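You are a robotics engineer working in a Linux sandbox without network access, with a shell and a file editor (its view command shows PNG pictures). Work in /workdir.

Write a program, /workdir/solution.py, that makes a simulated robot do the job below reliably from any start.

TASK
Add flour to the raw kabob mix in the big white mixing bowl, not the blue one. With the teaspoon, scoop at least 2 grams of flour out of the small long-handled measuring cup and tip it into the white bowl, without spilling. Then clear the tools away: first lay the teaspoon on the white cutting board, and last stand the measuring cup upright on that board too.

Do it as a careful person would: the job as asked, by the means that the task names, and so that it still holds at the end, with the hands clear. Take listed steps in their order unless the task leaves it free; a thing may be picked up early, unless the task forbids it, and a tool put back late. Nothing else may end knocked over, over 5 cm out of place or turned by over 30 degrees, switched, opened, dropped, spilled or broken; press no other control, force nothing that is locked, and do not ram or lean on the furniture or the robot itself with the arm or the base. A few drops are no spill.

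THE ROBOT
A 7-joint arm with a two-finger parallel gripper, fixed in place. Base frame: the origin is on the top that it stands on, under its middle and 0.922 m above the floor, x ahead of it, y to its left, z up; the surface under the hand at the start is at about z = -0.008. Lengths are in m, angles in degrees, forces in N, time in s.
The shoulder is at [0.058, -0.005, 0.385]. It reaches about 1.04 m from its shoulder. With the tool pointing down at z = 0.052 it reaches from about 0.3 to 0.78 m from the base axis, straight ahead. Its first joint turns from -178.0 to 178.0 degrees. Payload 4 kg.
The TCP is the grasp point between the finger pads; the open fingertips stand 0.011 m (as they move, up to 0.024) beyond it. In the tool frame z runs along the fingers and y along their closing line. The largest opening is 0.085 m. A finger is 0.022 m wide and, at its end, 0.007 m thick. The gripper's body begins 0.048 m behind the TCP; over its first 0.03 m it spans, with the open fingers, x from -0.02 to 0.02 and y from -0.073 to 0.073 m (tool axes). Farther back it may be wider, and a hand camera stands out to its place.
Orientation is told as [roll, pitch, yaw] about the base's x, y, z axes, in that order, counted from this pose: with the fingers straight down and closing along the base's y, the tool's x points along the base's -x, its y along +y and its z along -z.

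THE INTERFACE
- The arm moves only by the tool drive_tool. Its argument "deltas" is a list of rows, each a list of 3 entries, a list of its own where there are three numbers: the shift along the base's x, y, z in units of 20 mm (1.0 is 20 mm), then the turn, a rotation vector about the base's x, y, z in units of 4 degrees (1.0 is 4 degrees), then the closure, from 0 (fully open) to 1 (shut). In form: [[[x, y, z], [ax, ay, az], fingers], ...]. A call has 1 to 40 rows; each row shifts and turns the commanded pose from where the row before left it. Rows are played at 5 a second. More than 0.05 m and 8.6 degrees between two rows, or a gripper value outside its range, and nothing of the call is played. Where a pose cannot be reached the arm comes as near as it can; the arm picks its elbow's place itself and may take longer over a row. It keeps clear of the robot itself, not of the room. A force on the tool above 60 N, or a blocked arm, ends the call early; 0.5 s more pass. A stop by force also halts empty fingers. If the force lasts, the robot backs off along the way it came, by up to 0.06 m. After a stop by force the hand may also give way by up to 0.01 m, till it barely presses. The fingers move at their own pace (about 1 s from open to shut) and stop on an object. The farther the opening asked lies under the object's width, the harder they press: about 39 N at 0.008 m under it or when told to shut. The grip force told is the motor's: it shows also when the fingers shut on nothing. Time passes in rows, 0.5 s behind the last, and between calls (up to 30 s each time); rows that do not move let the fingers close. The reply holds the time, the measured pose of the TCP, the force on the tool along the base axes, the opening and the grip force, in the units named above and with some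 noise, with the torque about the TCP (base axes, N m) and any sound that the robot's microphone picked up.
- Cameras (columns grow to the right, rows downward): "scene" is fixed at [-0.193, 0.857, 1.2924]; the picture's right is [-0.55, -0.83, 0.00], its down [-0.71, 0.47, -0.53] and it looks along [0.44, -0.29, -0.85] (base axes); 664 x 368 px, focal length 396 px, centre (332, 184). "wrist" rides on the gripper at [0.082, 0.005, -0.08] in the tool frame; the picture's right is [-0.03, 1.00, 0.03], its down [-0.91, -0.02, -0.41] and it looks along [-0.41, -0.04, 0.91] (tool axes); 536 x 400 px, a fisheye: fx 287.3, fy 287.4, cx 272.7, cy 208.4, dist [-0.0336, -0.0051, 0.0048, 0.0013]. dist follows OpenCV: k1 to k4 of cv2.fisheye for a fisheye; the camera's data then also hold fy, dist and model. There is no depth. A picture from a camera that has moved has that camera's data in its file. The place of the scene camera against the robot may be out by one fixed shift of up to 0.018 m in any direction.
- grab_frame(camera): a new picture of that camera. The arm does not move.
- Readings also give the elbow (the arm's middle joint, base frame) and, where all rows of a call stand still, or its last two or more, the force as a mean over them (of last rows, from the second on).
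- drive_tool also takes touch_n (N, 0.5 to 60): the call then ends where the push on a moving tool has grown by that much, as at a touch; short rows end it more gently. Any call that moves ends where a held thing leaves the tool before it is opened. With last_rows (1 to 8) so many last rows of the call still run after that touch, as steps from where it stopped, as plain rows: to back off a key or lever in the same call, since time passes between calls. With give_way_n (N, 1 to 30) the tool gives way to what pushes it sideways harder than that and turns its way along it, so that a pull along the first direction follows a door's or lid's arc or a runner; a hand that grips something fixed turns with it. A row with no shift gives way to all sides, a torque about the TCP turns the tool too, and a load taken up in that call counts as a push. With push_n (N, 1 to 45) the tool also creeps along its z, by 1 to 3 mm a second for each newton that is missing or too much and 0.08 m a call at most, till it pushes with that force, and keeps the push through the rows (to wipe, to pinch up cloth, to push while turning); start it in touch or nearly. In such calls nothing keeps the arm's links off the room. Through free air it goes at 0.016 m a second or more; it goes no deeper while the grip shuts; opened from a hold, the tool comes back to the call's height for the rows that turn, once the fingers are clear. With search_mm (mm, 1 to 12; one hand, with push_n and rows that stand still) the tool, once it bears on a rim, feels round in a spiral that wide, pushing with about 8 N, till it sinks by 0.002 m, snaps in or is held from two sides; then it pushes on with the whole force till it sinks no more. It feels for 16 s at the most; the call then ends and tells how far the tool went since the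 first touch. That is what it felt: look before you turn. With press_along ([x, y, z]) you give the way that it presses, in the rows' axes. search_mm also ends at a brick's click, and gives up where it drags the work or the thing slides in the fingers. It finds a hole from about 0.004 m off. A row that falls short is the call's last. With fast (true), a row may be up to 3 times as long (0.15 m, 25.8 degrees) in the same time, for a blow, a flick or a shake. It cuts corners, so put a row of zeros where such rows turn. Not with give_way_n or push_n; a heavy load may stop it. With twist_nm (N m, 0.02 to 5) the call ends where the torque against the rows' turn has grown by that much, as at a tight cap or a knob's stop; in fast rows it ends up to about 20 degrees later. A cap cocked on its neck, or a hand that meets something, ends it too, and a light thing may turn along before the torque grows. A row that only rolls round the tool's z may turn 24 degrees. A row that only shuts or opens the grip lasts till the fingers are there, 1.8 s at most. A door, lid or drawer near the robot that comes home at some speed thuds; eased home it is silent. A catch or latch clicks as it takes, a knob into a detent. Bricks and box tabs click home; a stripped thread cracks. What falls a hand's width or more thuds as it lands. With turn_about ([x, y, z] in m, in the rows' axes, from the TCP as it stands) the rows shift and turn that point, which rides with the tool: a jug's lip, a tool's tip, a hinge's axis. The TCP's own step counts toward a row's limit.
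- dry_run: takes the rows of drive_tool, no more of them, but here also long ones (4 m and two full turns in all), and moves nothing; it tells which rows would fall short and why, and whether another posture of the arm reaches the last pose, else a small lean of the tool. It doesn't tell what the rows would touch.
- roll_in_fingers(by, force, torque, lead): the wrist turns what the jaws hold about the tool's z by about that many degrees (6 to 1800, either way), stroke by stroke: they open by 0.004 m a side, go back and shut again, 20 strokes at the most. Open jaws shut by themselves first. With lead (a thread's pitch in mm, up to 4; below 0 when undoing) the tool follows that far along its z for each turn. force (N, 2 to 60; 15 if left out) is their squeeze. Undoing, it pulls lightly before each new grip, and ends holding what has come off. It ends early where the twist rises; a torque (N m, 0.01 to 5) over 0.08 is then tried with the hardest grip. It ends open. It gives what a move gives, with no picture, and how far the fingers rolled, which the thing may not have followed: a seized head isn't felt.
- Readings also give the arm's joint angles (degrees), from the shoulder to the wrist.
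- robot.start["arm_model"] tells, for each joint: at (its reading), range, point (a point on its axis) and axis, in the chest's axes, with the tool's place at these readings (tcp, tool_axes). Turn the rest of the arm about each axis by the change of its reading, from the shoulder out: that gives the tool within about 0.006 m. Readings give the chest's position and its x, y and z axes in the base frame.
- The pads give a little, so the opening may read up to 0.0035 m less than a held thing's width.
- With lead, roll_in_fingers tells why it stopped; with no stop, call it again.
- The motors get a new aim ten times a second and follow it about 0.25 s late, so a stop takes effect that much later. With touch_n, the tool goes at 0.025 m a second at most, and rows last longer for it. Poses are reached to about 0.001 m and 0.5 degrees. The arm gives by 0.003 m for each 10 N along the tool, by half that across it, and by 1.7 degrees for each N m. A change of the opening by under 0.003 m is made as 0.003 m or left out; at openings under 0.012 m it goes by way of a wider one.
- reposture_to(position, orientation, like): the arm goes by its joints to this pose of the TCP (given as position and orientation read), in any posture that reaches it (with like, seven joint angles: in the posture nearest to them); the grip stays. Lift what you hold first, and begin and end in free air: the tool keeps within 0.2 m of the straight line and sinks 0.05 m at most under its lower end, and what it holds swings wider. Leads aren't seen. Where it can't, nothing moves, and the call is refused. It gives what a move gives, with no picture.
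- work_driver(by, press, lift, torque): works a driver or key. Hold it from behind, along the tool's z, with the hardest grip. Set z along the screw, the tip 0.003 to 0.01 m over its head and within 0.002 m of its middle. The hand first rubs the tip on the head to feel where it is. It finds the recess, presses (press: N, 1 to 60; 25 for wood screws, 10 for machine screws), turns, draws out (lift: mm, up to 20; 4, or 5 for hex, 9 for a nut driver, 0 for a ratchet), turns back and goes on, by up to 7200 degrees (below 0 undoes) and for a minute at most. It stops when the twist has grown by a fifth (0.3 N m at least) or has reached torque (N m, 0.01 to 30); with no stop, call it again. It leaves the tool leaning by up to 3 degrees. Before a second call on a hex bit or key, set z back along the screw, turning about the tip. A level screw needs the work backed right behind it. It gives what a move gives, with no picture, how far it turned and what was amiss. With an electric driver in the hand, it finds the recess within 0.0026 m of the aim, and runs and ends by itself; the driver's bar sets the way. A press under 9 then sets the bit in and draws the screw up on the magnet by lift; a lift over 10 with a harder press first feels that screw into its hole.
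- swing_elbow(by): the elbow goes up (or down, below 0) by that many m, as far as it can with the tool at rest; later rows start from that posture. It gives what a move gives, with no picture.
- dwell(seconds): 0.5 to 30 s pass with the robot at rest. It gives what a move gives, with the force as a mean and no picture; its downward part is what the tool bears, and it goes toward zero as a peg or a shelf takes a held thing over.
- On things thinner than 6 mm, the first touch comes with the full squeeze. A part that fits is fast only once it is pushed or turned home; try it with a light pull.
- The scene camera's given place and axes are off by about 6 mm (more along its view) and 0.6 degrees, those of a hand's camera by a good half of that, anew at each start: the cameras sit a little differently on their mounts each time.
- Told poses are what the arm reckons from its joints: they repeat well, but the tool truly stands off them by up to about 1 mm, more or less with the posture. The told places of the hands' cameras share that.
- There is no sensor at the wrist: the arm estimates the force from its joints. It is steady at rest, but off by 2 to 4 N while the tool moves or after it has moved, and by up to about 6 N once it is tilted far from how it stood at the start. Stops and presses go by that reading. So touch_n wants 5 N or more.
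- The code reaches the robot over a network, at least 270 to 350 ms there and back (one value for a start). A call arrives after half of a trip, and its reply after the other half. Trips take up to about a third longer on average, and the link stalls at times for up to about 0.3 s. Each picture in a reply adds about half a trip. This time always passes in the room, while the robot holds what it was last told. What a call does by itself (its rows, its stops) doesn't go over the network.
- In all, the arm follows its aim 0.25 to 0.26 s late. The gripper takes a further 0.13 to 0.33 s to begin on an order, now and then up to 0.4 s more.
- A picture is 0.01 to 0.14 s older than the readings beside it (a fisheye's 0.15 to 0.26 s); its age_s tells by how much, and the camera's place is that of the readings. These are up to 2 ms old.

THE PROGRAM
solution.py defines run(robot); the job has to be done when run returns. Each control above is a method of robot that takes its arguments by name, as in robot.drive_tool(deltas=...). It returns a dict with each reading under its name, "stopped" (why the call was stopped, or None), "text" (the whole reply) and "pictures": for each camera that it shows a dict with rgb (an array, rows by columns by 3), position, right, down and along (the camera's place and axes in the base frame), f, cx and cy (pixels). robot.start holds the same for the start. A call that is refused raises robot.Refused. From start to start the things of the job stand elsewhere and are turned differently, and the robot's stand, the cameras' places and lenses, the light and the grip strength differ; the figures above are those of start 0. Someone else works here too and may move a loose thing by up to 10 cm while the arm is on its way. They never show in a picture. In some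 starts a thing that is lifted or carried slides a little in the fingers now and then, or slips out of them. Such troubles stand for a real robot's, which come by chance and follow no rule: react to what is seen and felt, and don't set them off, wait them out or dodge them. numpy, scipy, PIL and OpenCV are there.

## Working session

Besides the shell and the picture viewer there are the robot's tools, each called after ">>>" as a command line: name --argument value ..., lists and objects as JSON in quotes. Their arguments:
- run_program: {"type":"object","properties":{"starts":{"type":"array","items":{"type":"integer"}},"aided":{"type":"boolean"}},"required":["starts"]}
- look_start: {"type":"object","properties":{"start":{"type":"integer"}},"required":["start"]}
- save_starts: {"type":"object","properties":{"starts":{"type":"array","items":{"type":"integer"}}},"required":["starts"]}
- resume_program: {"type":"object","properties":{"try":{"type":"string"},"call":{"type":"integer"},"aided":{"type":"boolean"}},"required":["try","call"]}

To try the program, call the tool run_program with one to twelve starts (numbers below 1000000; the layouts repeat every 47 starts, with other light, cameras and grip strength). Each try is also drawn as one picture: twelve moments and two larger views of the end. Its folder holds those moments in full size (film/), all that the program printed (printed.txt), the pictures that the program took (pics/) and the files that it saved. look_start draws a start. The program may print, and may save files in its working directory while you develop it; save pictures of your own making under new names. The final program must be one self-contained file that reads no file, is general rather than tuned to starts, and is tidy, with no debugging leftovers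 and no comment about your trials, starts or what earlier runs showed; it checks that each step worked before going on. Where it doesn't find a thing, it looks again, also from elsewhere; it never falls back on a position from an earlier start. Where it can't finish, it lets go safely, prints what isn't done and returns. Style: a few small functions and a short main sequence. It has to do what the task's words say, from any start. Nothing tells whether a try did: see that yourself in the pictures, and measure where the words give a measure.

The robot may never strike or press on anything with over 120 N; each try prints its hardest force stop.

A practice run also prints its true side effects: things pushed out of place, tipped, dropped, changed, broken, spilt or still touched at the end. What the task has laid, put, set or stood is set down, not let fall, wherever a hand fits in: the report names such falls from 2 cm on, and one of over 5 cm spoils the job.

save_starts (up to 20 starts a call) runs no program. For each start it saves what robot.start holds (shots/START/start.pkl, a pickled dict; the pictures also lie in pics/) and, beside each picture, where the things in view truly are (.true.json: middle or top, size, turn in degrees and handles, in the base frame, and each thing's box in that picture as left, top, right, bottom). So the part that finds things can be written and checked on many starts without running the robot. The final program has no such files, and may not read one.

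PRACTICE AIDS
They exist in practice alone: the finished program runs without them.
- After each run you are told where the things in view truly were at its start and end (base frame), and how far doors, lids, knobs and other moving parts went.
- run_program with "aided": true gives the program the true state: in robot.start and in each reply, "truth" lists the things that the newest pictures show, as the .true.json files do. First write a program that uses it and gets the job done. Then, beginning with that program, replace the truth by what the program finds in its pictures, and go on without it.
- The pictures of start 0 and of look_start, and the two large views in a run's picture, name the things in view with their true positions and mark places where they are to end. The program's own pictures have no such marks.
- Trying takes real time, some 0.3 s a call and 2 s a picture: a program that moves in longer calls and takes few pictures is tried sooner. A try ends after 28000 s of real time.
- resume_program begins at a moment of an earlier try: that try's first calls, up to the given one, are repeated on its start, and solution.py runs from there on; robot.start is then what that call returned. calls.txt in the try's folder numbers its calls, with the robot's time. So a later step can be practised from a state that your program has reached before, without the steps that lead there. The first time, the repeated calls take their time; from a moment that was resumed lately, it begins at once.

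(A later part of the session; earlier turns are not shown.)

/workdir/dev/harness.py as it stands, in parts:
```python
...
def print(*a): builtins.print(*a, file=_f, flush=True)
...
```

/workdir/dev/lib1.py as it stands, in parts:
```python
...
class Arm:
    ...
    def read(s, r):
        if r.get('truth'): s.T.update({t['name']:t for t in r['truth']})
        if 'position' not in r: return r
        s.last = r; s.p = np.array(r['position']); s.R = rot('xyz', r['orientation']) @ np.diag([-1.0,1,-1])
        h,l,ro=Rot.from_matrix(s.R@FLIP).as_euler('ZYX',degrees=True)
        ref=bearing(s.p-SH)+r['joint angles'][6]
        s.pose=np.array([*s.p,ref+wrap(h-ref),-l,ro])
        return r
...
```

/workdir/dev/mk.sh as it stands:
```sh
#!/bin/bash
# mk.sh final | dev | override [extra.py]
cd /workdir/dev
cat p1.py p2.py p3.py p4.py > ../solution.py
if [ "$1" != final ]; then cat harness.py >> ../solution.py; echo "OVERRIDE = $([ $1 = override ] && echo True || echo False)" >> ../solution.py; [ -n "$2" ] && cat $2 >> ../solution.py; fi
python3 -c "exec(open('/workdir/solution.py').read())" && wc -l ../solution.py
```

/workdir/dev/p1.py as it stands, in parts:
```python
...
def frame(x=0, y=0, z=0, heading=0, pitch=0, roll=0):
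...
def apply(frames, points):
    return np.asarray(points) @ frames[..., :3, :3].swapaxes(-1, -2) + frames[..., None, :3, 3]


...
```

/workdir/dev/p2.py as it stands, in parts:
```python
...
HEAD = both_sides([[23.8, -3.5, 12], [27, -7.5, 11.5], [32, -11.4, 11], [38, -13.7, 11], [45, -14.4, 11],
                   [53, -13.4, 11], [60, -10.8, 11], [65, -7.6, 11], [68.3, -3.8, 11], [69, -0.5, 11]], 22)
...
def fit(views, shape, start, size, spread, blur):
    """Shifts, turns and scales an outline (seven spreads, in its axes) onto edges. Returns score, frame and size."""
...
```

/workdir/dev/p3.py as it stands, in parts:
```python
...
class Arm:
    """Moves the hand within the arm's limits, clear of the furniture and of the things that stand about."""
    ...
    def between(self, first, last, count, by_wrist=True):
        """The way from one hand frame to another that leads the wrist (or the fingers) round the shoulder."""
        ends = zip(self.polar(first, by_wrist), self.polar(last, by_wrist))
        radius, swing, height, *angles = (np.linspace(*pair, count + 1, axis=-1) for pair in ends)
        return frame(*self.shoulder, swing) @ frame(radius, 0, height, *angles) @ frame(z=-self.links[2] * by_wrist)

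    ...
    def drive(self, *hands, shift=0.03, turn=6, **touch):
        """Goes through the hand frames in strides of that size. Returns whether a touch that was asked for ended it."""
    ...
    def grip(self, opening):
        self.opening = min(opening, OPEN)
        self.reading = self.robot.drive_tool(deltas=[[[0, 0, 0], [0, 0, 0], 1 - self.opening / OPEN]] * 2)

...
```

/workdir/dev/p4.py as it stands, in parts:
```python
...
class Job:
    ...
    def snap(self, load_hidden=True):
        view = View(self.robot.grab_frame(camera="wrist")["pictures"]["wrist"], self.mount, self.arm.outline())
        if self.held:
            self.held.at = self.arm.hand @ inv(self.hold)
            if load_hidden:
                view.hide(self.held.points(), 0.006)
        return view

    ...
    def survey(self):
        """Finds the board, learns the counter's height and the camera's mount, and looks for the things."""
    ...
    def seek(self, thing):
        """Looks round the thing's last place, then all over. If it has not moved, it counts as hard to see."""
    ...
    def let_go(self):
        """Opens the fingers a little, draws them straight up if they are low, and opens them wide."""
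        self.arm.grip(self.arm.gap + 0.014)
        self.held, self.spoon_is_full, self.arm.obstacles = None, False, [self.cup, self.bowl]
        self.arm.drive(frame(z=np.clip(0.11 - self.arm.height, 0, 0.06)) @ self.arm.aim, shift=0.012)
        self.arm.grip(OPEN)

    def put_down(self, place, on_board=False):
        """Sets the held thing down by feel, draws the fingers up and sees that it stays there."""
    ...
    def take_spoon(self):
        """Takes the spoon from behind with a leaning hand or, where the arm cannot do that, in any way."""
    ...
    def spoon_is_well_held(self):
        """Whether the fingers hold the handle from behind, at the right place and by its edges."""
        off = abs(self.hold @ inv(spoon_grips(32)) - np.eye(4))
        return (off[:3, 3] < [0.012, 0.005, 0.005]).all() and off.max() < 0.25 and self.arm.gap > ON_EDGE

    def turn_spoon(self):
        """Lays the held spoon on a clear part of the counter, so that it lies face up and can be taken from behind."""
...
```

View /workdir/dev/m.png

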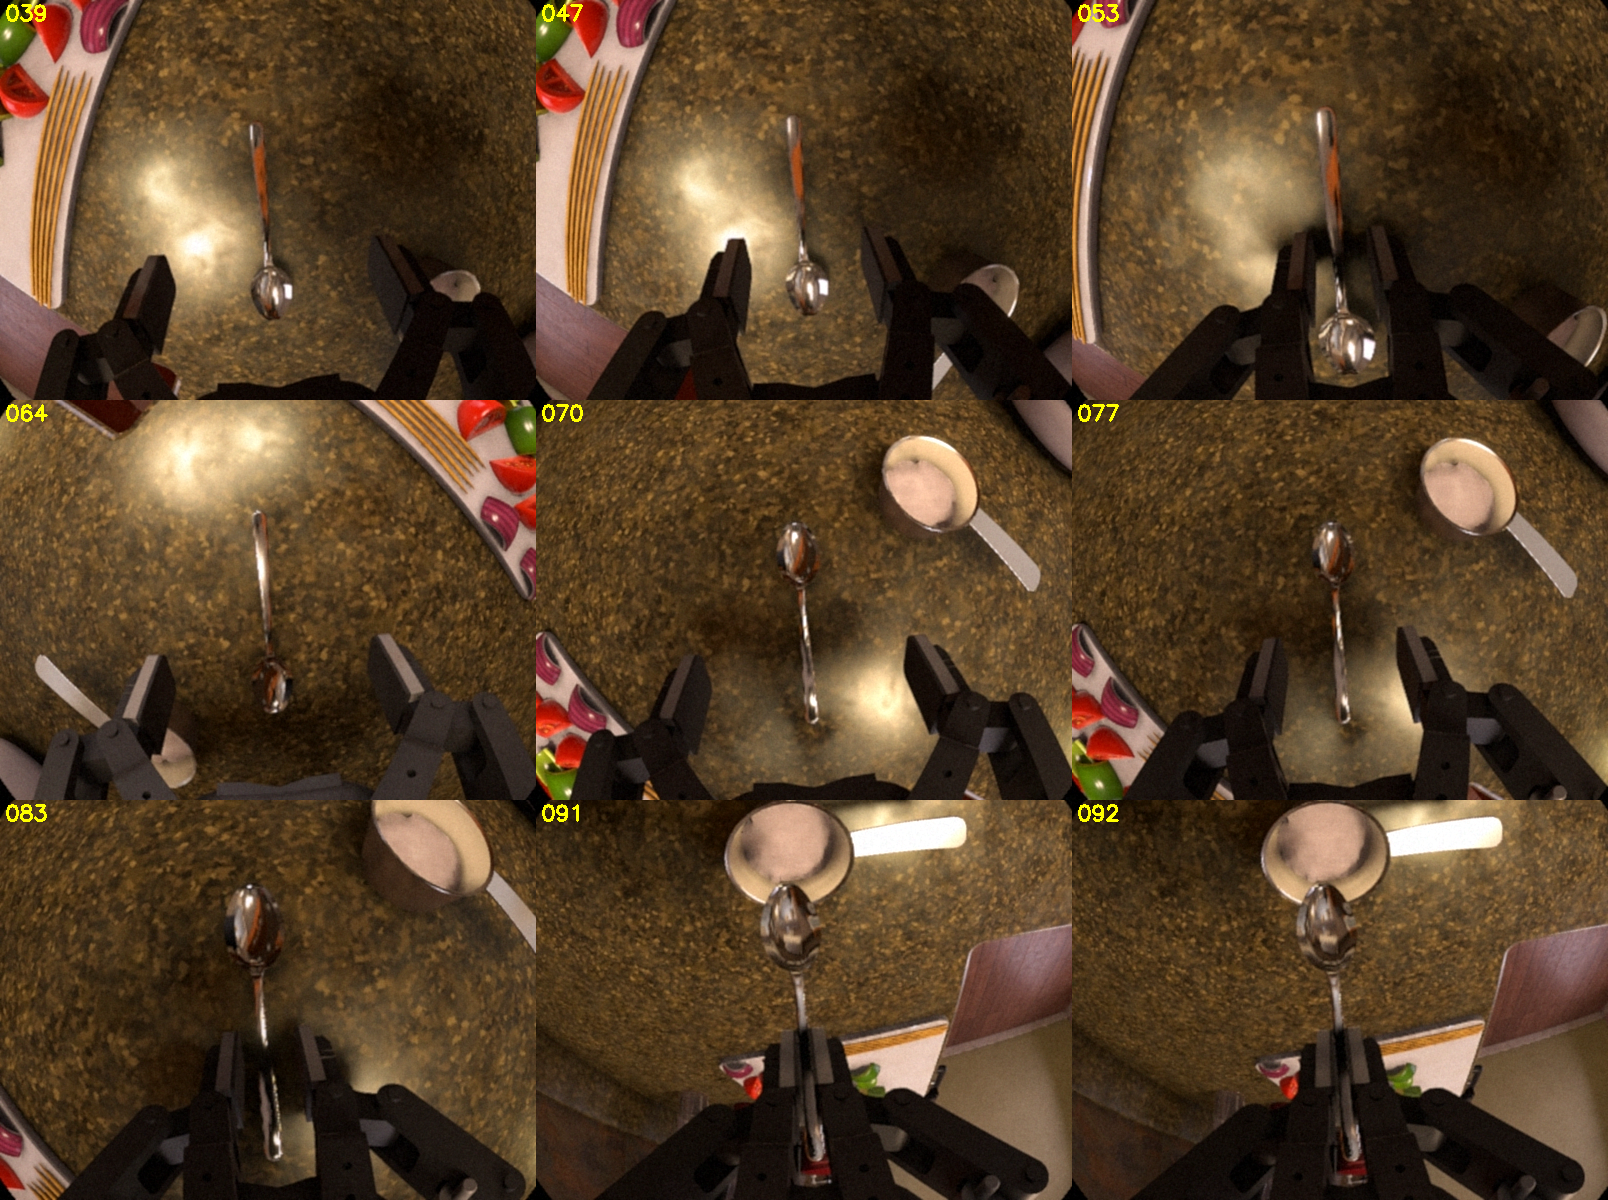

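```bash
cd /workdir; cat > solution.py <<'E'
def run(robot):
    s = robot.start
    def show(tag):
        r = robot.grab_frame(camera='wrist')
        print(tag, r['orientation'], r['finger_gap'], r['gripper_force'], [(t['tilt'], t['foot_top_z'], t['yaw']) for t in r.get('truth') or [] if t['name']=='teaspoon'])
    show('before')
    robot.drive_tool(deltas=[[[0,0,0],[0,0,0],1]]*2)
    show('shut')
    robot.drive_tool(deltas=[[[0,0,0.375],[0,0,0],1]]*8)
    show('lifted')
    for i in range(4):
        robot.dwell(seconds=15)
        show('dwell')
E
```

```text
(no output)
```

>>> resume_program --try "037_start46" --call 62 --aided true

```text
start 46: the program crashed; ended at 163 s after 1 calls; force stops 0; side effects: the hand isn't clear of teaspoon; picture: runs/040_start46/film.png
truly, at the start (base frame, m): teaspoon middle [0.488, 0.468, 0.005], turned -107.0 degrees; measuring cup of flour middle [0.557, 0.349, 0.02], turned -133.0 degrees; mixing bowl middle [0.709, 0.146, 0.054], turned 139.0 degrees; cutting board middle [0.255, 0.708, 0.004], turned -42.0 degrees; bamboo skewer middle [0.35, 0.537, 0.012], turned 46.0 degrees; bamboo skewer middle [0.347, 0.544, 0.012], turned 47.0 degrees; bamboo skewer middle [0.338, 0.544, 0.012], turned 48.0 degrees; bamboo skewer middle [0.335, 0.55, 0.012], turned 49.0 degrees; bamboo skewer middle [0.332, 0.557, 0.012], turned 50.0 degrees
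truly, at the end (base frame, m): teaspoon middle [0.498, 0.461, 0.005], turned 1.0 degrees; measuring cup of flour middle [0.557, 0.349, 0.02], turned -133.0 degrees; mixing bowl middle [0.709, 0.146, 0.054], turned 139.0 degrees; cutting board middle [0.255, 0.708, 0.004], turned -42.0 degrees; bamboo skewer middle [0.35, 0.537, 0.012], turned 46.0 degrees; bamboo skewer middle [0.347, 0.544, 0.012], turned 47.0 degrees; bamboo skewer middle [0.338, 0.544, 0.012], turned 48.0 degrees; bamboo skewer middle [0.335, 0.55, 0.012], turned 49.0 degrees; bamboo skewer middle [0.332, 0.557, 0.012], turned 50.0 degrees; piece of red onion middle [0.435, 0.641, 0.017], turned 58.0 degrees; tomato wedge middle [0.351, 0.631, 0.024], turned 118.0 degrees; tomato wedge middle [0.394, 0.669, 0.024], turned -74.0 degrees; piece of red onion middle [0.477, 0.69, 0.017], turned 38.0 degrees; piece of green pepper middle [0.33, 0.644, 0.022], turned -106.0 degrees; tomato wedge middle [0.424, 0.696, 0.024], turned -67.0 degrees; piece of green pepper middle [0.296, 0.622, 0.02], turned -103.0 degrees
Traceback (most recent call last):
  File "solution.py", line 6, in run
    show('before')
    ~~~~^^^^^^^^^^
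  File "solution.py", line 5, in show
    print(tag, r['orientation'], r['finger_gap'], r['gripper_force'], [(t['tilt'], t['foot_top_z'], t['yaw']) for t in r.get('truth') or [] if t['name']=='teaspoon'])
               ~^^^^^^^^^^^^^^^
KeyError: 'orientation'
```

```bash
cd /workdir; cat > solution.py <<'E'
def run(robot):
    def show(tag, s):
        r = robot.grab_frame(camera='wrist')
        print(tag, s['orientation'], s['finger_gap'], s['gripper_force'], [(t.get('tilt'), t['foot_top_z'], t['yaw']) for t in r.get('truth') or [] if t['name']=='teaspoon'])
    show('before', robot.start)
    show('shut', robot.drive_tool(deltas=[[[0,0,0],[0,0,0],1]]*2))
    show('lifted', robot.drive_tool(deltas=[[[0,0,0.375],[0,0,0],1]]*8))
    for i in range(4):
        show('dwell', robot.dwell(seconds=15))
E
```

```text
(no output)
```

>>> resume_program --try "037_start46" --call 62 --aided true

```text
start 46: the program ran to its end; ended at 235 s after 13 calls; force stops 0; side effects: teaspoon is still touched; picture: runs/041_start46/film.png
truly, at the start (base frame, m): teaspoon middle [0.488, 0.468, 0.005], turned -107.0 degrees; measuring cup of flour middle [0.557, 0.349, 0.02], turned -133.0 degrees; mixing bowl middle [0.709, 0.146, 0.054], turned 139.0 degrees; cutting board middle [0.255, 0.708, 0.004], turned -42.0 degrees; bamboo skewer middle [0.35, 0.537, 0.012], turned 46.0 degrees; bamboo skewer middle [0.347, 0.544, 0.012], turned 47.0 degrees; bamboo skewer middle [0.338, 0.544, 0.012], turned 48.0 degrees; bamboo skewer middle [0.335, 0.55, 0.012], turned 49.0 degrees; bamboo skewer middle [0.332, 0.557, 0.012], turned 50.0 degrees
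truly, at the end (base frame, m): teaspoon middle [0.498, 0.46, 0.065], turned 2.0 degrees; measuring cup of flour middle [0.557, 0.349, 0.02], turned -133.0 degrees; mixing bowl middle [0.709, 0.146, 0.054], turned 139.0 degrees; cutting board middle [0.255, 0.708, 0.004], turned -42.0 degrees; bamboo skewer middle [0.35, 0.537, 0.012], turned 46.0 degrees; bamboo skewer middle [0.347, 0.544, 0.012], turned 47.0 degrees; bamboo skewer middle [0.338, 0.544, 0.012], turned 48.0 degrees; bamboo skewer middle [0.335, 0.55, 0.012], turned 49.0 degrees; bamboo skewer middle [0.332, 0.557, 0.012], turned 50.0 degrees; piece of red onion middle [0.435, 0.641, 0.017], turned 58.0 degrees; tomato wedge middle [0.351, 0.631, 0.024], turned 118.0 degrees; tomato wedge middle [0.394, 0.669, 0.024], turned -74.0 degrees; piece of red onion middle [0.477, 0.69, 0.017], turned 38.0 degrees; piece of green pepper middle [0.33, 0.644, 0.022], turned -106.0 degrees; piece of green pepper middle [0.296, 0.622, 0.02], turned -103.0 degrees; tomato wedge middle [0.424, 0.696, 0.024], turned -67.0 degrees
before [0.0, 32.0, -178.8] 0.0238 0.0 [(0, [-0.002, 0.012], 1.0)]
shut [0.0, 32.0, -178.8] 0.0068 93.3 [(11, [-0.004, 0.015], 3.0)]
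lifted [0.0, 32.0, -178.8] 0.0068 93.1 [(11, [0.055, 0.075], 3.0)]
dwell [0.0, 32.0, -178.8] 0.0068 93.3 [(11, [0.055, 0.075], 2.0)]
dwell [0.0, 32.0, -178.8] 0.0068 93.0 [(11, [0.055, 0.075], 2.0)]
dwell [0.0, 32.0, -178.8] 0.0068 93.3 [(11, [0.055, 0.075], 2.0)]
dwell [0.0, 32.0, -178.8] 0.0068 93.0 [(11, [0.055, 0.075], 2.0)]
```

```bash
cd /workdir; grep -rhi -o "grip[a-z_ ]*force[^,]\{0,20\}" runs/00[0-9]*/printed.txt | sort | uniq -c | sort -rn | head; cat > solution.py <<'E'
def run(robot):
    def show(tag, s):
        r = robot.grab_frame(camera='wrist')
        print(tag, s['finger_gap'], s['gripper_force'], [(t.get('tilt'), t['foot_top_z'], t['yaw']) for t in r.get('truth') or [] if t['name']=='teaspoon'])
    for o in (0.0055, 0.004, 0.003, 0.002, 0.001, 0.0005, 0):
        show(('shut', o), robot.drive_tool(deltas=[[[0,0,0],[0,0,0],1-o/.085]]*2))
        show('open', robot.drive_tool(deltas=[[[0,0,0],[0,0,0],1-.024/.085]]*2))
E
```

```text
      2 gripper_force: 0.1
      1 gripper_force: 52.2
      1 gripper_force'
```

>>> resume_program --try "037_start46" --call 62 --aided true

```text
start 46: the program ran to its end; ended at 197 s after 28 calls; force stops 0; side effects: the hand isn't clear of teaspoon; picture: runs/042_start46/film.png
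truly, at the start (base frame, m): teaspoon middle [0.488, 0.468, 0.005], turned -107.0 degrees; measuring cup of flour middle [0.557, 0.349, 0.02], turned -133.0 degrees; mixing bowl middle [0.709, 0.146, 0.054], turned 139.0 degrees; cutting board middle [0.255, 0.708, 0.004], turned -42.0 degrees; bamboo skewer middle [0.35, 0.537, 0.012], turned 46.0 degrees; bamboo skewer middle [0.347, 0.544, 0.012], turned 47.0 degrees; bamboo skewer middle [0.338, 0.544, 0.012], turned 48.0 degrees; bamboo skewer middle [0.335, 0.55, 0.012], turned 49.0 degrees; bamboo skewer middle [0.332, 0.557, 0.012], turned 50.0 degrees
truly, at the end (base frame, m): teaspoon middle [0.498, 0.459, 0.005], turned 2.0 degrees; measuring cup of flour middle [0.557, 0.349, 0.02], turned -133.0 degrees; mixing bowl middle [0.709, 0.146, 0.054], turned 139.0 degrees; cutting board middle [0.255, 0.708, 0.004], turned -42.0 degrees; bamboo skewer middle [0.35, 0.537, 0.012], turned 46.0 degrees; bamboo skewer middle [0.347, 0.544, 0.012], turned 47.0 degrees; bamboo skewer middle [0.338, 0.544, 0.012], turned 48.0 degrees; bamboo skewer middle [0.335, 0.55, 0.012], turned 49.0 degrees; bamboo skewer middle [0.332, 0.557, 0.012], turned 50.0 degrees; piece of red onion middle [0.435, 0.641, 0.017], turned 58.0 degrees; tomato wedge middle [0.351, 0.631, 0.024], turned 118.0 degrees; tomato wedge middle [0.394, 0.669, 0.024], turned -74.0 degrees; piece of red onion middle [0.477, 0.69, 0.017], turned 38.0 degrees; piece of green pepper middle [0.33, 0.644, 0.022], turned -106.0 degrees; piece of green pepper middle [0.296, 0.622, 0.02], turned -103.0 degrees; tomato wedge middle [0.424, 0.696, 0.024], turned -67.0 degrees
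('shut', 0.0055) 0.0068 62.5 [(8, [-0.003, 0.014], 2.0)]
open 0.0241 0.1 [(5, [-0.003, 0.013], 2.0)]
('shut', 0.004) 0.0068 18.2 [(6, [-0.003, 0.014], 2.0)]
open 0.0241 0.0 [(5, [-0.003, 0.013], 2.0)]
('shut', 0.003) 0.0068 93.0 [(6, [-0.003, 0.014], 2.0)]
open 0.0241 0.5 [(5, [-0.003, 0.013], 2.0)]
('shut', 0.002) 0.0068 93.5 [(6, [-0.003, 0.014], 2.0)]
open 0.0241 0.5 [(3, [-0.002, 0.013], 2.0)]
('shut', 0.001) 0.0068 93.6 [(3, [-0.002, 0.013], 2.0)]
open 0.0241 0.2 [(5, [-0.003, 0.013], 2.0)]
('shut', 0.0005) 0.0068 93.6 [(5, [-0.003, 0.014], 1.0)]
open 0.0241 0.0 [(5, [-0.003, 0.013], 1.0)]
('shut', 0) 0.0068 94.0 [(6, [-0.003, 0.014], 2.0)]
open 0.0241 0.0 [(5, [-0.003, 0.013], 2.0)]
```

```bash
cd /workdir; cat > solution.py <<'E'
def run(robot):
    def tilt():
        r = robot.grab_frame(camera='wrist')
        return [t.get('tilt') for t in r.get('truth') or [] if t['name']=='teaspoon']
    def g(o, n=2):
        s = robot.drive_tool(deltas=[[[0,0,0],[0,0,0],1-o/.085]]*n); return s['finger_gap'], s['gripper_force']
    def d(t):
        s = robot.dwell(seconds=t); return s['finger_gap'], s['gripper_force']
    for o in (0.004, 0.0055, 0.005, 0.0045, 0.004, 0.0035, 0.003, 0.0061):
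        print(o, g(o), d(.5), d(1), d(3), tilt(), g(.024))
    for first, o in ((0.012, 0.0), (0.009, 0.0), (0.010, 0.004), (0.010, 0.002), (0.0, 0.004), (0.004, 0.0)):
        print(first, o, g(first), g(o), d(.5), d(2), tilt(), g(.024))
E
```

```text
(no output)
```

>>> resume_program --try "037_start46" --call 62 --aided true

```text
start 46: the program ran to its end; ended at 318 s after 84 calls; force stops 0; side effects: the hand isn't clear of teaspoon; picture: runs/043_start46/film.png
truly, at the start (base frame, m): teaspoon middle [0.488, 0.468, 0.005], turned -107.0 degrees; measuring cup of flour middle [0.557, 0.349, 0.02], turned -133.0 degrees; mixing bowl middle [0.709, 0.146, 0.054], turned 139.0 degrees; cutting board middle [0.255, 0.708, 0.004], turned -42.0 degrees; bamboo skewer middle [0.35, 0.537, 0.012], turned 46.0 degrees; bamboo skewer middle [0.347, 0.544, 0.012], turned 47.0 degrees; bamboo skewer middle [0.338, 0.544, 0.012], turned 48.0 degrees; bamboo skewer middle [0.335, 0.55, 0.012], turned 49.0 degrees; bamboo skewer middle [0.332, 0.557, 0.012], turned 50.0 degrees
truly, at the end (base frame, m): teaspoon middle [0.498, 0.46, 0.005], turned 1.0 degrees; measuring cup of flour middle [0.557, 0.349, 0.02], turned -133.0 degrees; mixing bowl middle [0.709, 0.146, 0.054], turned 139.0 degrees; cutting board middle [0.255, 0.708, 0.004], turned -42.0 degrees; bamboo skewer middle [0.35, 0.537, 0.012], turned 46.0 degrees; bamboo skewer middle [0.347, 0.544, 0.012], turned 47.0 degrees; bamboo skewer middle [0.338, 0.544, 0.012], turned 48.0 degrees; bamboo skewer middle [0.335, 0.55, 0.012], turned 49.0 degrees; bamboo skewer middle [0.332, 0.557, 0.012], turned 50.0 degrees; piece of red onion middle [0.435, 0.641, 0.017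], turned 58.0 degrees; tomato wedge middle [0.351, 0.631, 0.024], turned 118.0 degrees; tomato wedge middle [0.394, 0.669, 0.024], turned -74.0 degrees; piece of red onion middle [0.477, 0.69, 0.017], turned 38.0 degrees; piece of green pepper middle [0.33, 0.644, 0.022], turned -106.0 degrees; tomato wedge middle [0.424, 0.696, 0.024], turned -67.0 degrees; piece of green pepper middle [0.296, 0.622, 0.02], turned -103.0 degrees
0.004 (0.0068, 22.2) (0.0068, 22.1) (0.0068, 23.1) (0.0068, 22.0) [7] (0.0241, 0.1)
0.0055 (0.0068, 82.1) (0.0068, 82.6) (0.0068, 83.1) (0.0068, 82.7) [6] (0.0241, 0.3)
0.005 (0.0068, 59.7) (0.0068, 84.1) (0.0068, 84.7) (0.0068, 84.6) [2] (0.0241, 0.0)
0.0045 (0.0068, 19.6) (0.0068, 19.5) (0.0068, 19.7) (0.0068, 19.5) [0] (0.0241, 0.2)
0.004 (0.0068, 17.8) (0.0068, 18.3) (0.0068, 17.8) (0.0068, 18.2) [0] (0.0241, 0.1)
0.0035 (0.0068, 19.3) (0.0068, 19.9) (0.0068, 19.8) (0.0068, 19.8) [0] (0.0241, 0.0)
0.003 (0.0068, 89.7) (0.0068, 89.7) (0.0068, 89.7) (0.0068, 89.5) [1] (0.0241, 0.3)
0.0061 (0.0068, 5.4) (0.0068, 4.7) (0.0068, 4.5) (0.0068, 5.4) [0] (0.0245, 0.1)
0.012 0.0 (0.0122, 0.1) (0.0068, 93.6) (0.0068, 93.7) (0.0068, 94.1) [1] (0.0241, 0.2)
0.009 0.0 (0.0079, 0.0) (0.0068, 92.5) (0.0068, 93.1) (0.0068, 92.7) [1] (0.0241, 0.2)
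0.01 0.004 (0.0101, 0.2) (0.0068, 18.3) (0.0068, 18.4) (0.0068, 17.8) [0] (0.0241, 0.1)
0.01 0.002 (0.0101, 0.1) (0.0068, 54.8) (0.0068, 54.3) (0.0068, 54.5) [1] (0.0241, 0.1)
0.0 0.004 (0.0068, 92.9) (0.0068, 18.6) (0.0068, 18.4) (0.0068, 18.6) [1] (0.0241, 0.0)
0.004 0.0 (0.0068, 18.1) (0.0068, 17.7) (0.0068, 17.7) (0.0068, 17.7) [0] (0.0241, 0.1)
```

```bash
cd /workdir/dev; cat p1.py p2.py p3.py > ../solution.py; cat >> ../solution.py <<'E'
def run(robot):
    a = Arm(robot); a.opening = 0
    def tilt():
        r = robot.grab_frame(camera='wrist')
        return [t.get('tilt') for t in r.get('truth') or [] if t['name']=='teaspoon'], a.gap, a.reading['gripper_force']
    first = a.aim
    goal = frame(0.1277, 0.6639, 0.17, -55.2+180, -33.3, 1.9)
    print(tilt())
    for k in range(2):
        for h in a.between(first, goal, 4, by_wrist=False)[1:]:
            a.drive(h, shift=.025); print(tilt())
        a.drive(first, shift=.025); print(tilt())
E
```

```text
(no output)
```

>>> resume_program --try "037_start46" --call 79 --aided true

```text
start 46: the program crashed; ended at 250 s after 20 calls; force stops 0; side effects: teaspoon was dropped, not set down; picture: runs/044_start46/film.png
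truly, at the start (base frame, m): teaspoon middle [0.488, 0.468, 0.005], turned -107.0 degrees; measuring cup of flour middle [0.557, 0.349, 0.02], turned -133.0 degrees; mixing bowl middle [0.709, 0.146, 0.054], turned 139.0 degrees; cutting board middle [0.255, 0.708, 0.004], turned -42.0 degrees; bamboo skewer middle [0.35, 0.537, 0.012], turned 46.0 degrees; bamboo skewer middle [0.347, 0.544, 0.012], turned 47.0 degrees; bamboo skewer middle [0.338, 0.544, 0.012], turned 48.0 degrees; bamboo skewer middle [0.335, 0.55, 0.012], turned 49.0 degrees; bamboo skewer middle [0.332, 0.557, 0.012], turned 50.0 degrees
truly, at the end (base frame, m): teaspoon middle [0.121, 0.686, 0.017], turned 153.0 degrees; measuring cup of flour middle [0.557, 0.349, 0.02], turned -133.0 degrees; mixing bowl middle [0.709, 0.146, 0.054], turned 139.0 degrees; cutting board middle [0.255, 0.708, 0.004], turned -42.0 degrees; short zucchini piece middle [0.217, 0.695, 0.022], turned -170.0 degrees; piece of green pepper middle [0.255, 0.726, 0.029], turned -86.0 degrees; piece of green pepper middle [0.262, 0.693, 0.023], turned -77.0 degrees; piece of green pepper middle [0.208, 0.738, 0.018], turned -48.0 degrees; piece of green pepper middle [0.257, 0.655, 0.018], turned -45.0 degrees; piece of green pepper middle [0.272, 0.738, 0.024], turned -128.0 degrees; piece of green pepper middle [0.253, 0.755, 0.02], turned -114.0 degrees; piece of green pepper middle [0.284, 0.702, 0.018], turned -18.0 degrees; piece of green pepper middle [0.307, 0.678, 0.018], turned -67.0 degrees; piece of green pepper middle [0.296, 0.622, 0.02], turned -103.0 degrees; piece of green pepper middle [0.33, 0.644, 0.022], turned -106.0 degrees; piece of green pepper middle [0.303, 0.77, 0.02], turned -113.0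 degrees
([18], 0.0068, 92.7)
([18], 0.0068, 93.1)
([118], 0.0025, 85.6)
([119], 0.0014, 85.1)
([120], 0.0014, 85.8)
([117], 0.0025, 85.5)
([118], 0.0014, 85.0)
([118], 0.0014, 85.3)
([119], 0.0014, 85.6)
([141], 0.0014, 1.0)
Traceback (most recent call last):
  File "solution.py", line 537, in run
    a.drive(first, shift=.025); print(tilt())
    ~~~~~~~^^^^^^^^^^^^^^^^^^^
  File "solution.py", line 459, in drive
    raise Trouble(stopped or "the arm fell short")
<run_path>.Trouble: stopped in row 4: the held thing left the tool; the commanded pose is now the measured one
```

```bash
cd /workdir/dev; python3 - <<'E'
s=open('../solution.py').read()
s=s.replace("    print(tilt())\n    for k","    print(tilt()); a.grip(0.004); print(tilt()); a.grip(0); print(tilt())\n    for k")
open('../solution.py','w').write(s)
E
```

```text
(no output)
```

>>> resume_program --try "037_start46" --call 79 --aided true

```text
start 46: the program crashed; ended at 238 s after 14 calls; force stops 0; side effects: teaspoon was dropped, not set down; picture: runs/045_start46/film.png
truly, at the start (base frame, m): teaspoon middle [0.488, 0.468, 0.005], turned -107.0 degrees; measuring cup of flour middle [0.557, 0.349, 0.02], turned -133.0 degrees; mixing bowl middle [0.709, 0.146, 0.054], turned 139.0 degrees; cutting board middle [0.255, 0.708, 0.004], turned -42.0 degrees; bamboo skewer middle [0.35, 0.537, 0.012], turned 46.0 degrees; bamboo skewer middle [0.347, 0.544, 0.012], turned 47.0 degrees; bamboo skewer middle [0.338, 0.544, 0.012], turned 48.0 degrees; bamboo skewer middle [0.335, 0.55, 0.012], turned 49.0 degrees; bamboo skewer middle [0.332, 0.557, 0.012], turned 50.0 degrees
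truly, at the end (base frame, m): teaspoon middle [0.767, 0.431, 0.005], turned -6.0 degrees; measuring cup of flour middle [0.557, 0.349, 0.02], turned -133.0 degrees; mixing bowl middle [0.709, 0.146, 0.054], turned 139.0 degrees; cutting board middle [0.255, 0.708, 0.004], turned -42.0 degrees; raw kabob mix middle [0.709, 0.145, 0.024]; framed landscape print middle [0.997, 0.445, 0.135], turned -117.0 degrees; piece of red onion middle [0.435, 0.641, 0.017], turned 58.0 degrees; small easel middle [1.028, 0.429, 0.126], turned -117.0 degrees; bamboo skewer middle [0.35, 0.537, 0.012], turned 46.0 degrees; bamboo skewer middle [0.347, 0.544, 0.012], turned 47.0 degrees; piece of red onion middle [0.477, 0.69, 0.017], turned 38.0 degrees; bamboo skewer middle [0.338, 0.544, 0.012], turned 48.0 degrees; bamboo skewer middle [0.335, 0.55, 0.012], turned 49.0 degrees; bamboo skewer middle [0.332, 0.557, 0.012], turned 50.0 degrees; tomato wedge middle [0.394, 0.669, 0.024], turned -74.0 degrees; tomato wedge middle [0.424, 0.696, 0.024], turned -67.0 degrees
([18], 0.0068, 92.7)
([18], 0.0068, 18.1)
([18], 0.0068, 93.0)
([118], 0.0025, 85.3)
([119], 0.0014, 85.0)
([120], 0.0014, 84.8)
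([120], 0.0014, 85.5)
Traceback (most recent call last):
  File "solution.py", line 537, in run
    a.drive(first, shift=.025); print(tilt())
    ~~~~~~~^^^^^^^^^^^^^^^^^^^
  File "solution.py", line 459, in drive
    raise Trouble(stopped or "the arm fell short")
<run_path>.Trouble: stopped in row 28: the held thing left the tool; the commanded pose is now the measured one
```

```bash
cd /workdir/dev; sed -i 's/ a.grip(0); print(tilt())//' ../solution.py; tail -12 ../solution.py
```

```text
def run(robot):
    a = Arm(robot); a.opening = 0
    def tilt():
        r = robot.grab_frame(camera='wrist')
        return [t.get('tilt') for t in r.get('truth') or [] if t['name']=='teaspoon'], a.gap, a.reading['gripper_force']
    first = a.aim
    goal = frame(0.1277, 0.6639, 0.17, -55.2+180, -33.3, 1.9)
    print(tilt()); a.grip(0.004); print(tilt());
    for k in range(2):
        for h in a.between(first, goal, 4, by_wrist=False)[1:]:
            a.drive(h, shift=.025); print(tilt())
        a.drive(first, shift=.025); print(tilt())
```

>>> resume_program --try "037_start46" --call 79 --aided true

```text
start 46: the program crashed; ended at 258 s after 22 calls; force stops 0; side effects: teaspoon tipped; teaspoon is still touched; picture: runs/046_start46/film.png
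truly, at the start (base frame, m): teaspoon middle [0.488, 0.468, 0.005], turned -107.0 degrees; measuring cup of flour middle [0.557, 0.349, 0.02], turned -133.0 degrees; mixing bowl middle [0.709, 0.146, 0.054], turned 139.0 degrees; cutting board middle [0.255, 0.708, 0.004], turned -42.0 degrees; bamboo skewer middle [0.35, 0.537, 0.012], turned 46.0 degrees; bamboo skewer middle [0.347, 0.544, 0.012], turned 47.0 degrees; bamboo skewer middle [0.338, 0.544, 0.012], turned 48.0 degrees; bamboo skewer middle [0.335, 0.55, 0.012], turned 49.0 degrees; bamboo skewer middle [0.332, 0.557, 0.012], turned 50.0 degrees
truly, at the end (base frame, m): teaspoon middle [0.644, 0.458, 0.143], turned 17.0 degrees; measuring cup of flour middle [0.557, 0.349, 0.02], turned -133.0 degrees; mixing bowl middle [0.709, 0.146, 0.054], turned 139.0 degrees; cutting board middle [0.255, 0.708, 0.004], turned -42.0 degrees; piece of red onion middle [0.435, 0.641, 0.017], turned 58.0 degrees; piece of red onion middle [0.477, 0.69, 0.017], turned 38.0 degrees; bamboo skewer middle [0.35, 0.537, 0.012], turned 46.0 degrees; bamboo skewer middle [0.347, 0.544, 0.012], turned 47.0 degrees; bamboo skewer middle [0.338, 0.544, 0.012], turned 48.0 degrees; bamboo skewer middle [0.335, 0.55, 0.012], turned 49.0 degrees; bamboo skewer middle [0.332, 0.557, 0.012], turned 50.0 degrees; tomato wedge middle [0.424, 0.696, 0.024], turned -67.0 degrees; tomato wedge middle [0.394, 0.669, 0.024], turned -74.0 degrees; raw kabob mix middle [0.709, 0.145, 0.024]; tomato wedge middle [0.351, 0.631, 0.024], turned 118.0 degrees; tomato wedge middle [0.431, 0.738, 0.024], turned -52.0 degrees
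([18], 0.0068, 92.7)
([18], 0.0068, 18.1)
([22], 0.0068, 18.1)
([23], 0.0068, 18.2)
([23], 0.0068, 18.8)
([23], 0.0068, 17.9)
([92], 0.0029, 14.1)
([92], 0.0029, 14.1)
([93], 0.0029, 13.9)
([93], 0.0029, 14.3)
([94], 0.0029, 13.9)
Traceback (most recent call last):
  File "solution.py", line 537, in run
    a.drive(first, shift=.025); print(tilt())
    ~~~~~~~^^^^^^^^^^^^^^^^^^^
  File "solution.py", line 459, in drive
    raise Trouble(stopped or "the arm fell short")
<run_path>.Trouble: the arm fell short
```

```bash
cd /workdir/dev; cat > x_grip.py <<'E'
def _run(robot):
    job = Job(robot); job.survey(); job.board = None; arm = job.arm
    class Done(Exception): pass
    def tilt():
        robot.grab_frame(camera='wrist'); return _T['teaspoon'].get('tilt')
    def off():
        return round(1000 * apply(inv(arm.hand) @ job.spoon.at, [[-0.015, 0, 0.008]])[0, 1], 2), round(job.spoon.roll, 1)
    lift = Job.lift
    def lift2(self, thing):
        t0, o = _T['teaspoon'].get('tilt'), off()
        lift(self, thing)
        v = self.snap(load_hidden=False)
        s, at, _ = fit([v], [np.concatenate(HEAD)], self.spoon.at, self.spoon.size, [0.007, 0.002, 0.0007, 2, 1.2, 2, 0], 1)
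        print('GRIP before', t0, 'est', o, 'after', _T['teaspoon'].get('tilt'), 'force', arm.reading['gripper_force'], arm.gap, 'back', self.hold[0, 0] < 0, 'head', round(float(s),2), (1000 * apply(inv(arm.hand) @ at, [[0.045, 0, 0.011]])[0, 1]).round(2))
    Job.lift = lift2
    for k in range(5):
        try:
            if job.spoon.lost: job.seek(job.spoon)
            job.take_spoon()
            if k == 4: break
            job.put_down(job.taken_from) if job.spoon_is_well_held() else job.turn_spoon()
        except Trouble as e:
            print('Trouble', e); job.spoon.lost = True; job.let_go()
E
./mk.sh dev x_grip.py
```

```text
1152 ../solution.py
```

>>> run_program --starts '[46,263,264,265,266,267]' --aided true

```text
start 46: the program ran to its end; ended at 270 s after 110 calls; force stops 0; side effects: teaspoon tipped; teaspoon is still touched; picture: runs/047_start46/film.png
truly, at the start (base frame, m): teaspoon middle [0.488, 0.468, 0.005], turned -107.0 degrees; measuring cup of flour middle [0.557, 0.349, 0.02], turned -133.0 degrees; mixing bowl middle [0.709, 0.146, 0.054], turned 139.0 degrees; cutting board middle [0.255, 0.708, 0.004], turned -42.0 degrees; bamboo skewer middle [0.35, 0.537, 0.012], turned 46.0 degrees; bamboo skewer middle [0.347, 0.544, 0.012], turned 47.0 degrees; bamboo skewer middle [0.338, 0.544, 0.012], turned 48.0 degrees; bamboo skewer middle [0.335, 0.55, 0.012], turned 49.0 degrees; bamboo skewer middle [0.332, 0.557, 0.012], turned 50.0 degrees
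truly, at the end (base frame, m): teaspoon middle [0.452, 0.457, 0.065], turned -173.0 degrees; measuring cup of flour middle [0.557, 0.349, 0.02], turned -133.0 degrees; mixing bowl middle [0.709, 0.146, 0.054], turned 139.0 degrees; cutting board middle [0.255, 0.708, 0.004], turned -42.0 degrees; bamboo skewer middle [0.35, 0.537, 0.012], turned 46.0 degrees; bamboo skewer middle [0.347, 0.544, 0.012], turned 47.0 degrees; bamboo skewer middle [0.338, 0.544, 0.012], turned 48.0 degrees; bamboo skewer middle [0.335, 0.55, 0.012], turned 49.0 degrees; bamboo skewer middle [0.332, 0.557, 0.012], turned 50.0 degrees; piece of red onion middle [0.435, 0.641, 0.017], turned 58.0 degrees; tomato wedge middle [0.351, 0.631, 0.024], turned 118.0 degrees; tomato wedge middle [0.394, 0.669, 0.024], turned -74.0 degrees; piece of green pepper middle [0.33, 0.644, 0.022], turned -106.0 degrees; piece of red onion middle [0.477, 0.69, 0.017], turned 38.0 degrees; piece of green pepper middle [0.296, 0.622, 0.02], turned -103.0 degrees; tomato wedge middle [0.424, 0.696, 0.024], turned -67.0 degrees

start 263: the program ran to its end; ended at 236 s after 98 calls; force stops 0; side effects: teaspoon is still touched; picture: runs/047_start263/film.png
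truly, at the start (base frame, m): teaspoon middle [0.425, 0.265, 0.003], turned 152.0 degrees; measuring cup of flour middle [0.661, 0.372, 0.019], turned -4.0 degrees; mixing bowl middle [0.792, 0.12, 0.054], turned -145.0 degrees; cutting board middle [0.349, 0.72, 0.002], turned -47.0 degrees; bamboo skewer middle [0.437, 0.53, 0.009], turned 41.0 degrees; bamboo skewer middle [0.434, 0.537, 0.009], turned 42.0 degrees; bamboo skewer middle [0.425, 0.538, 0.009], turned 43.0 degrees; bamboo skewer middle [0.423, 0.545, 0.009], turned 44.0 degrees; bamboo skewer middle [0.42, 0.553, 0.009], turned 45.0 degrees; piece of green pepper middle [0.386, 0.625, 0.018], turned -109.0 degrees; tomato wedge middle [0.444, 0.628, 0.021], turned 113.0 degrees; piece of green pepper middle [0.424, 0.642, 0.019], turned -112.0 degrees; piece of red onion middle [0.532, 0.627, 0.015], turned 53.0 degrees; tomato wedge middle [0.491, 0.662, 0.021], turned -79.0 degrees; piece of green pepper middle [0.348, 0.664, 0.016], turned -49.0 degrees; piece of green pepper middle [0.401, 0.682, 0.016], turned -72.0 degrees
truly, at the end (base frame, m): teaspoon middle [0.425, 0.268, 0.062], turned 153.0 degrees; measuring cup of flour middle [0.661, 0.372, 0.019], turned -4.0 degrees; mixing bowl middle [0.792, 0.12, 0.054], turned -145.0 degrees; cutting board middle [0.349, 0.72, 0.002], turned -47.0 degrees; bamboo skewer middle [0.437, 0.53, 0.009], turned 41.0 degrees; bamboo skewer middle [0.434, 0.537, 0.009], turned 42.0 degrees; bamboo skewer middle [0.425, 0.538, 0.009], turned 43.0 degrees; bamboo skewer middle [0.423, 0.545, 0.009], turned 44.0 degrees; bamboo skewer middle [0.42, 0.553, 0.009], turned 45.0 degrees; tomato wedge middle [0.444, 0.628, 0.021], turned 113.0 degrees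; piece of green pepper middle [0.386, 0.625, 0.018], turned -109.0 degrees; raw kabob mix middle [0.793, 0.12, 0.022]; piece of red onion middle [0.532, 0.627, 0.015], turned 53.0 degrees; pastry brush middle [0.444, -0.133, 0.002], turned 115.0 degrees; piece of green pepper middle [0.424, 0.642, 0.019], turned -112.0 degrees; tomato wedge middle [0.491, 0.662, 0.021], turned -79.0 degrees

start 264: the program ran to its end; ended at 254 s after 105 calls; force stops 0; side effects: teaspoon is still touched; picture: runs/047_start264/film.png
truly, at the start (base frame, m): teaspoon middle [0.49, 0.394, 0.006], turned 26.0 degrees; measuring cup of flour middle [0.52, 0.31, 0.021], turned -105.0 degrees; mixing bowl middle [0.693, 0.079, 0.055], turned 27.0 degrees; cutting board middle [0.305, 0.702, 0.005], turned -45.0 degrees; bamboo skewer middle [0.396, 0.526, 0.012], turned 43.0 degrees; bamboo skewer middle [0.393, 0.533, 0.012], turned 44.0 degrees; bamboo skewer middle [0.384, 0.534, 0.012], turned 45.0 degrees; bamboo skewer middle [0.381, 0.54, 0.012], turned 46.0 degrees; bamboo skewer middle [0.379, 0.547, 0.012], turned 47.0 degrees; piece of green pepper middle [0.344, 0.614, 0.02], turned -106.0 degrees; tomato wedge middle [0.398, 0.619, 0.023], turned 115.0 degrees; piece of green pepper middle [0.379, 0.632, 0.021], turned -109.0 degrees; piece of red onion middle [0.482, 0.622, 0.017], turned 55.0 degrees; tomato wedge middle [0.442, 0.653, 0.023], turned -78.0 degrees; piece of green pepper middle [0.306, 0.649, 0.019], turned -47.0 degrees; piece of green pepper middle [0.356, 0.668, 0.019], turned -72.0 degrees
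truly, at the end (base frame, m): teaspoon middle [0.581, 0.418, 0.066], turned 26.0 degrees; measuring cup of flour middle [0.52, 0.31, 0.021], turned -105.0 degrees; mixing bowl middle [0.693, 0.079, 0.055], turned 27.0 degrees; cutting board middle [0.305, 0.702, 0.005], turned -45.0 degrees; bamboo skewer middle [0.396, 0.526, 0.012], turned 43.0 degrees; bamboo skewer middle [0.393, 0.533, 0.012], turned 44.0 degrees; bamboo skewer middle [0.384, 0.534, 0.012], turned 45.0 degrees; piece of red onion middle [0.482, 0.622, 0.017], turned 55.0 degrees; bamboo skewer middle [0.381, 0.54, 0.012], turned 46.0 degrees; bamboo skewer middle [0.379, 0.547, 0.012], turned 47.0 degrees; piece of red onion middle [0.524, 0.667, 0.018], turned 35.0 degrees; tomato wedge middle [0.398, 0.619, 0.023], turned 115.0 degrees; tomato wedge middle [0.442, 0.653, 0.023], turned -78.0 degrees; tomato wedge middle [0.471, 0.677, 0.023], turned -70.0 degrees; piece of green pepper middle [0.379, 0.632, 0.021], turned -109.0 degrees; piece of green pepper middle [0.344, 0.614, 0.02], turned -106.0 degrees

start 265: the program ran to its end; ended at 240 s after 97 calls; force stops 0; side effects: teaspoon is still touched; picture: runs/047_start265/film.png
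truly, at the start (base frame, m): teaspoon middle [0.55, 0.58, 0.002], turned -126.0 degrees; measuring cup of flour middle [0.548, 0.435, 0.017], turned -137.0 degrees; mixing bowl middle [0.757, 0.246, 0.053], turned 169.0 degrees; cutting board middle [0.296, 0.849, 0.001], turned -39.0 degrees; pastry brush middle [0.521, 0.043, 0.0], turned 120.0 degrees; raw kabob mix middle [0.758, 0.246, 0.021]
truly, at the end (base frame, m): teaspoon middle [0.495, 0.29, 0.062], turned -22.0 degrees; measuring cup of flour middle [0.548, 0.435, 0.017], turned -137.0 degrees; mixing bowl middle [0.757, 0.246, 0.053], turned 169.0 degrees; cutting board middle [0.296, 0.849, 0.001], turned -39.0 degrees; pastry brush middle [0.521, 0.043, 0.0], turned 120.0 degrees; raw kabob mix middle [0.758, 0.246, 0.021]; bamboo skewer middle [0.412, 0.671, 0.008], turned 49.0 degrees; bamboo skewer middle [0.408, 0.678, 0.008], turned 50.0 degrees; bamboo skewer middle [0.399, 0.678, 0.008], turned 51.0 degrees; bamboo skewer middle [0.395, 0.685, 0.008], turned 52.0 degrees; bamboo skewer middle [0.392, 0.691, 0.008], turned 53.0 degrees; spare baking sheet middle [0.296, -0.103, 0.007], turned -39.0 degrees

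start 266: the program ran to its end; ended at 226 s after 99 calls; force stops 0; side effects: teaspoon is still touched; picture: runs/047_start266/film.png
truly, at the start (base frame, m): teaspoon middle [0.384, 0.314, 0.006], turned 123.0 degrees; measuring cup of flour middle [0.497, 0.402, 0.021], turned 58.0 degrees; mixing bowl middle [0.588, 0.156, 0.057], turned 158.0 degrees; cutting board middle [0.245, 0.78, 0.005], turned -40.0 degrees; piece of green pepper middle [0.251, 0.723, 0.02], turned -42.0 degrees; short zucchini piece middle [0.205, 0.767, 0.023], turned -168.0 degrees; piece of green pepper middle [0.296, 0.688, 0.022], turned -102.0 degrees; bamboo skewer middle [0.34, 0.618, 0.013], turned 52.0 degrees; bamboo skewer middle [0.343, 0.611, 0.013], turned 51.0 degrees
truly, at the end (base frame, m): teaspoon middle [0.387, 0.316, 0.066], turned 120.0 degrees; measuring cup of flour middle [0.497, 0.402, 0.021], turned 58.0 degrees; mixing bowl middle [0.588, 0.156, 0.057], turned 158.0 degrees; cutting board middle [0.245, 0.78, 0.005], turned -40.0 degrees; raw kabob mix middle [0.588, 0.155, 0.025]; bamboo skewer middle [0.36, 0.597, 0.013], turned 48.0 degrees; bamboo skewer middle [0.356, 0.604, 0.013], turned 49.0 degrees; bamboo skewer middle [0.347, 0.604, 0.013], turned 50.0 degrees; bamboo skewer middle [0.343, 0.611, 0.013], turned 51.0 degrees; bamboo skewer middle [0.34, 0.618, 0.013], turned 52.0 degrees; pastry brush middle [0.458, -0.054, 0.004], turned 141.0 degrees; piece of green pepper middle [0.296, 0.688, 0.022], turned -102.0 degrees; tomato wedge middle [0.354, 0.698, 0.025], turned 120.0 degrees; piece of red onion middle [0.445, 0.708, 0.019], turned 60.0 degrees; piece of green pepper middle [0.332, 0.711, 0.023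], turned -105.0 degrees; tomato wedge middle [0.398, 0.739, 0.025], turned -72.0 degrees

start 267: the program ran to its end; ended at 312 s after 134 calls; force stops 0; side effects: teaspoon is still touched; picture: runs/047_start267/film.png
truly, at the start (base frame, m): teaspoon middle [0.463, 0.322, 0.005], turned 114.0 degrees; measuring cup of flour middle [0.593, 0.351, 0.02], turned 130.0 degrees; mixing bowl middle [0.639, 0.066, 0.055], turned 24.0 degrees; cutting board middle [0.375, 0.768, 0.003], turned -48.0 degrees; pillar candle middle [0.721, -0.173, 0.373], turned -12.0 degrees; pastry brush middle [0.477, -0.046, 0.004], turned 105.0 degrees; raw kabob mix middle [0.639, 0.066, 0.023]; bowl of cilantro chutney middle [0.466, -0.252, 0.027], turned -48.0 degrees; potted orchid middle [0.874, -0.056, 0.507], turned -48.0 degrees; spare baking sheet middle [0.219, -0.17, 0.01], turned -48.0 degrees
truly, at the end (base frame, m): teaspoon middle [0.517, 0.247, 0.064], turned 104.0 degrees; measuring cup of flour middle [0.593, 0.351, 0.02], turned 130.0 degrees; mixing bowl middle [0.647, 0.057, 0.055], turned 24.0 degrees; cutting board middle [0.375, 0.768, 0.003], turned -48.0 degrees; raw kabob mix middle [0.643, 0.061, 0.023]; pastry brush middle [0.477, -0.046, 0.004], turned 105.0 degrees; bamboo skewer middle [0.458, 0.577, 0.01], turned 40.0 degrees; bamboo skewer middle [0.456, 0.584, 0.01], turned 41.0 degrees; bamboo skewer middle [0.447, 0.585, 0.01], turned 42.0 degrees; bamboo skewer middle [0.444, 0.592, 0.01], turned 43.0 degrees; bamboo skewer middle [0.442, 0.6, 0.01], turned 44.0 degrees; piece of red onion middle [0.557, 0.674, 0.016], turned 52.0 degrees; tomato wedge middle [0.468, 0.675, 0.023], turned 112.0 degrees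; piece of green pepper middle [0.41, 0.673, 0.02], turned -110.0 degrees
```

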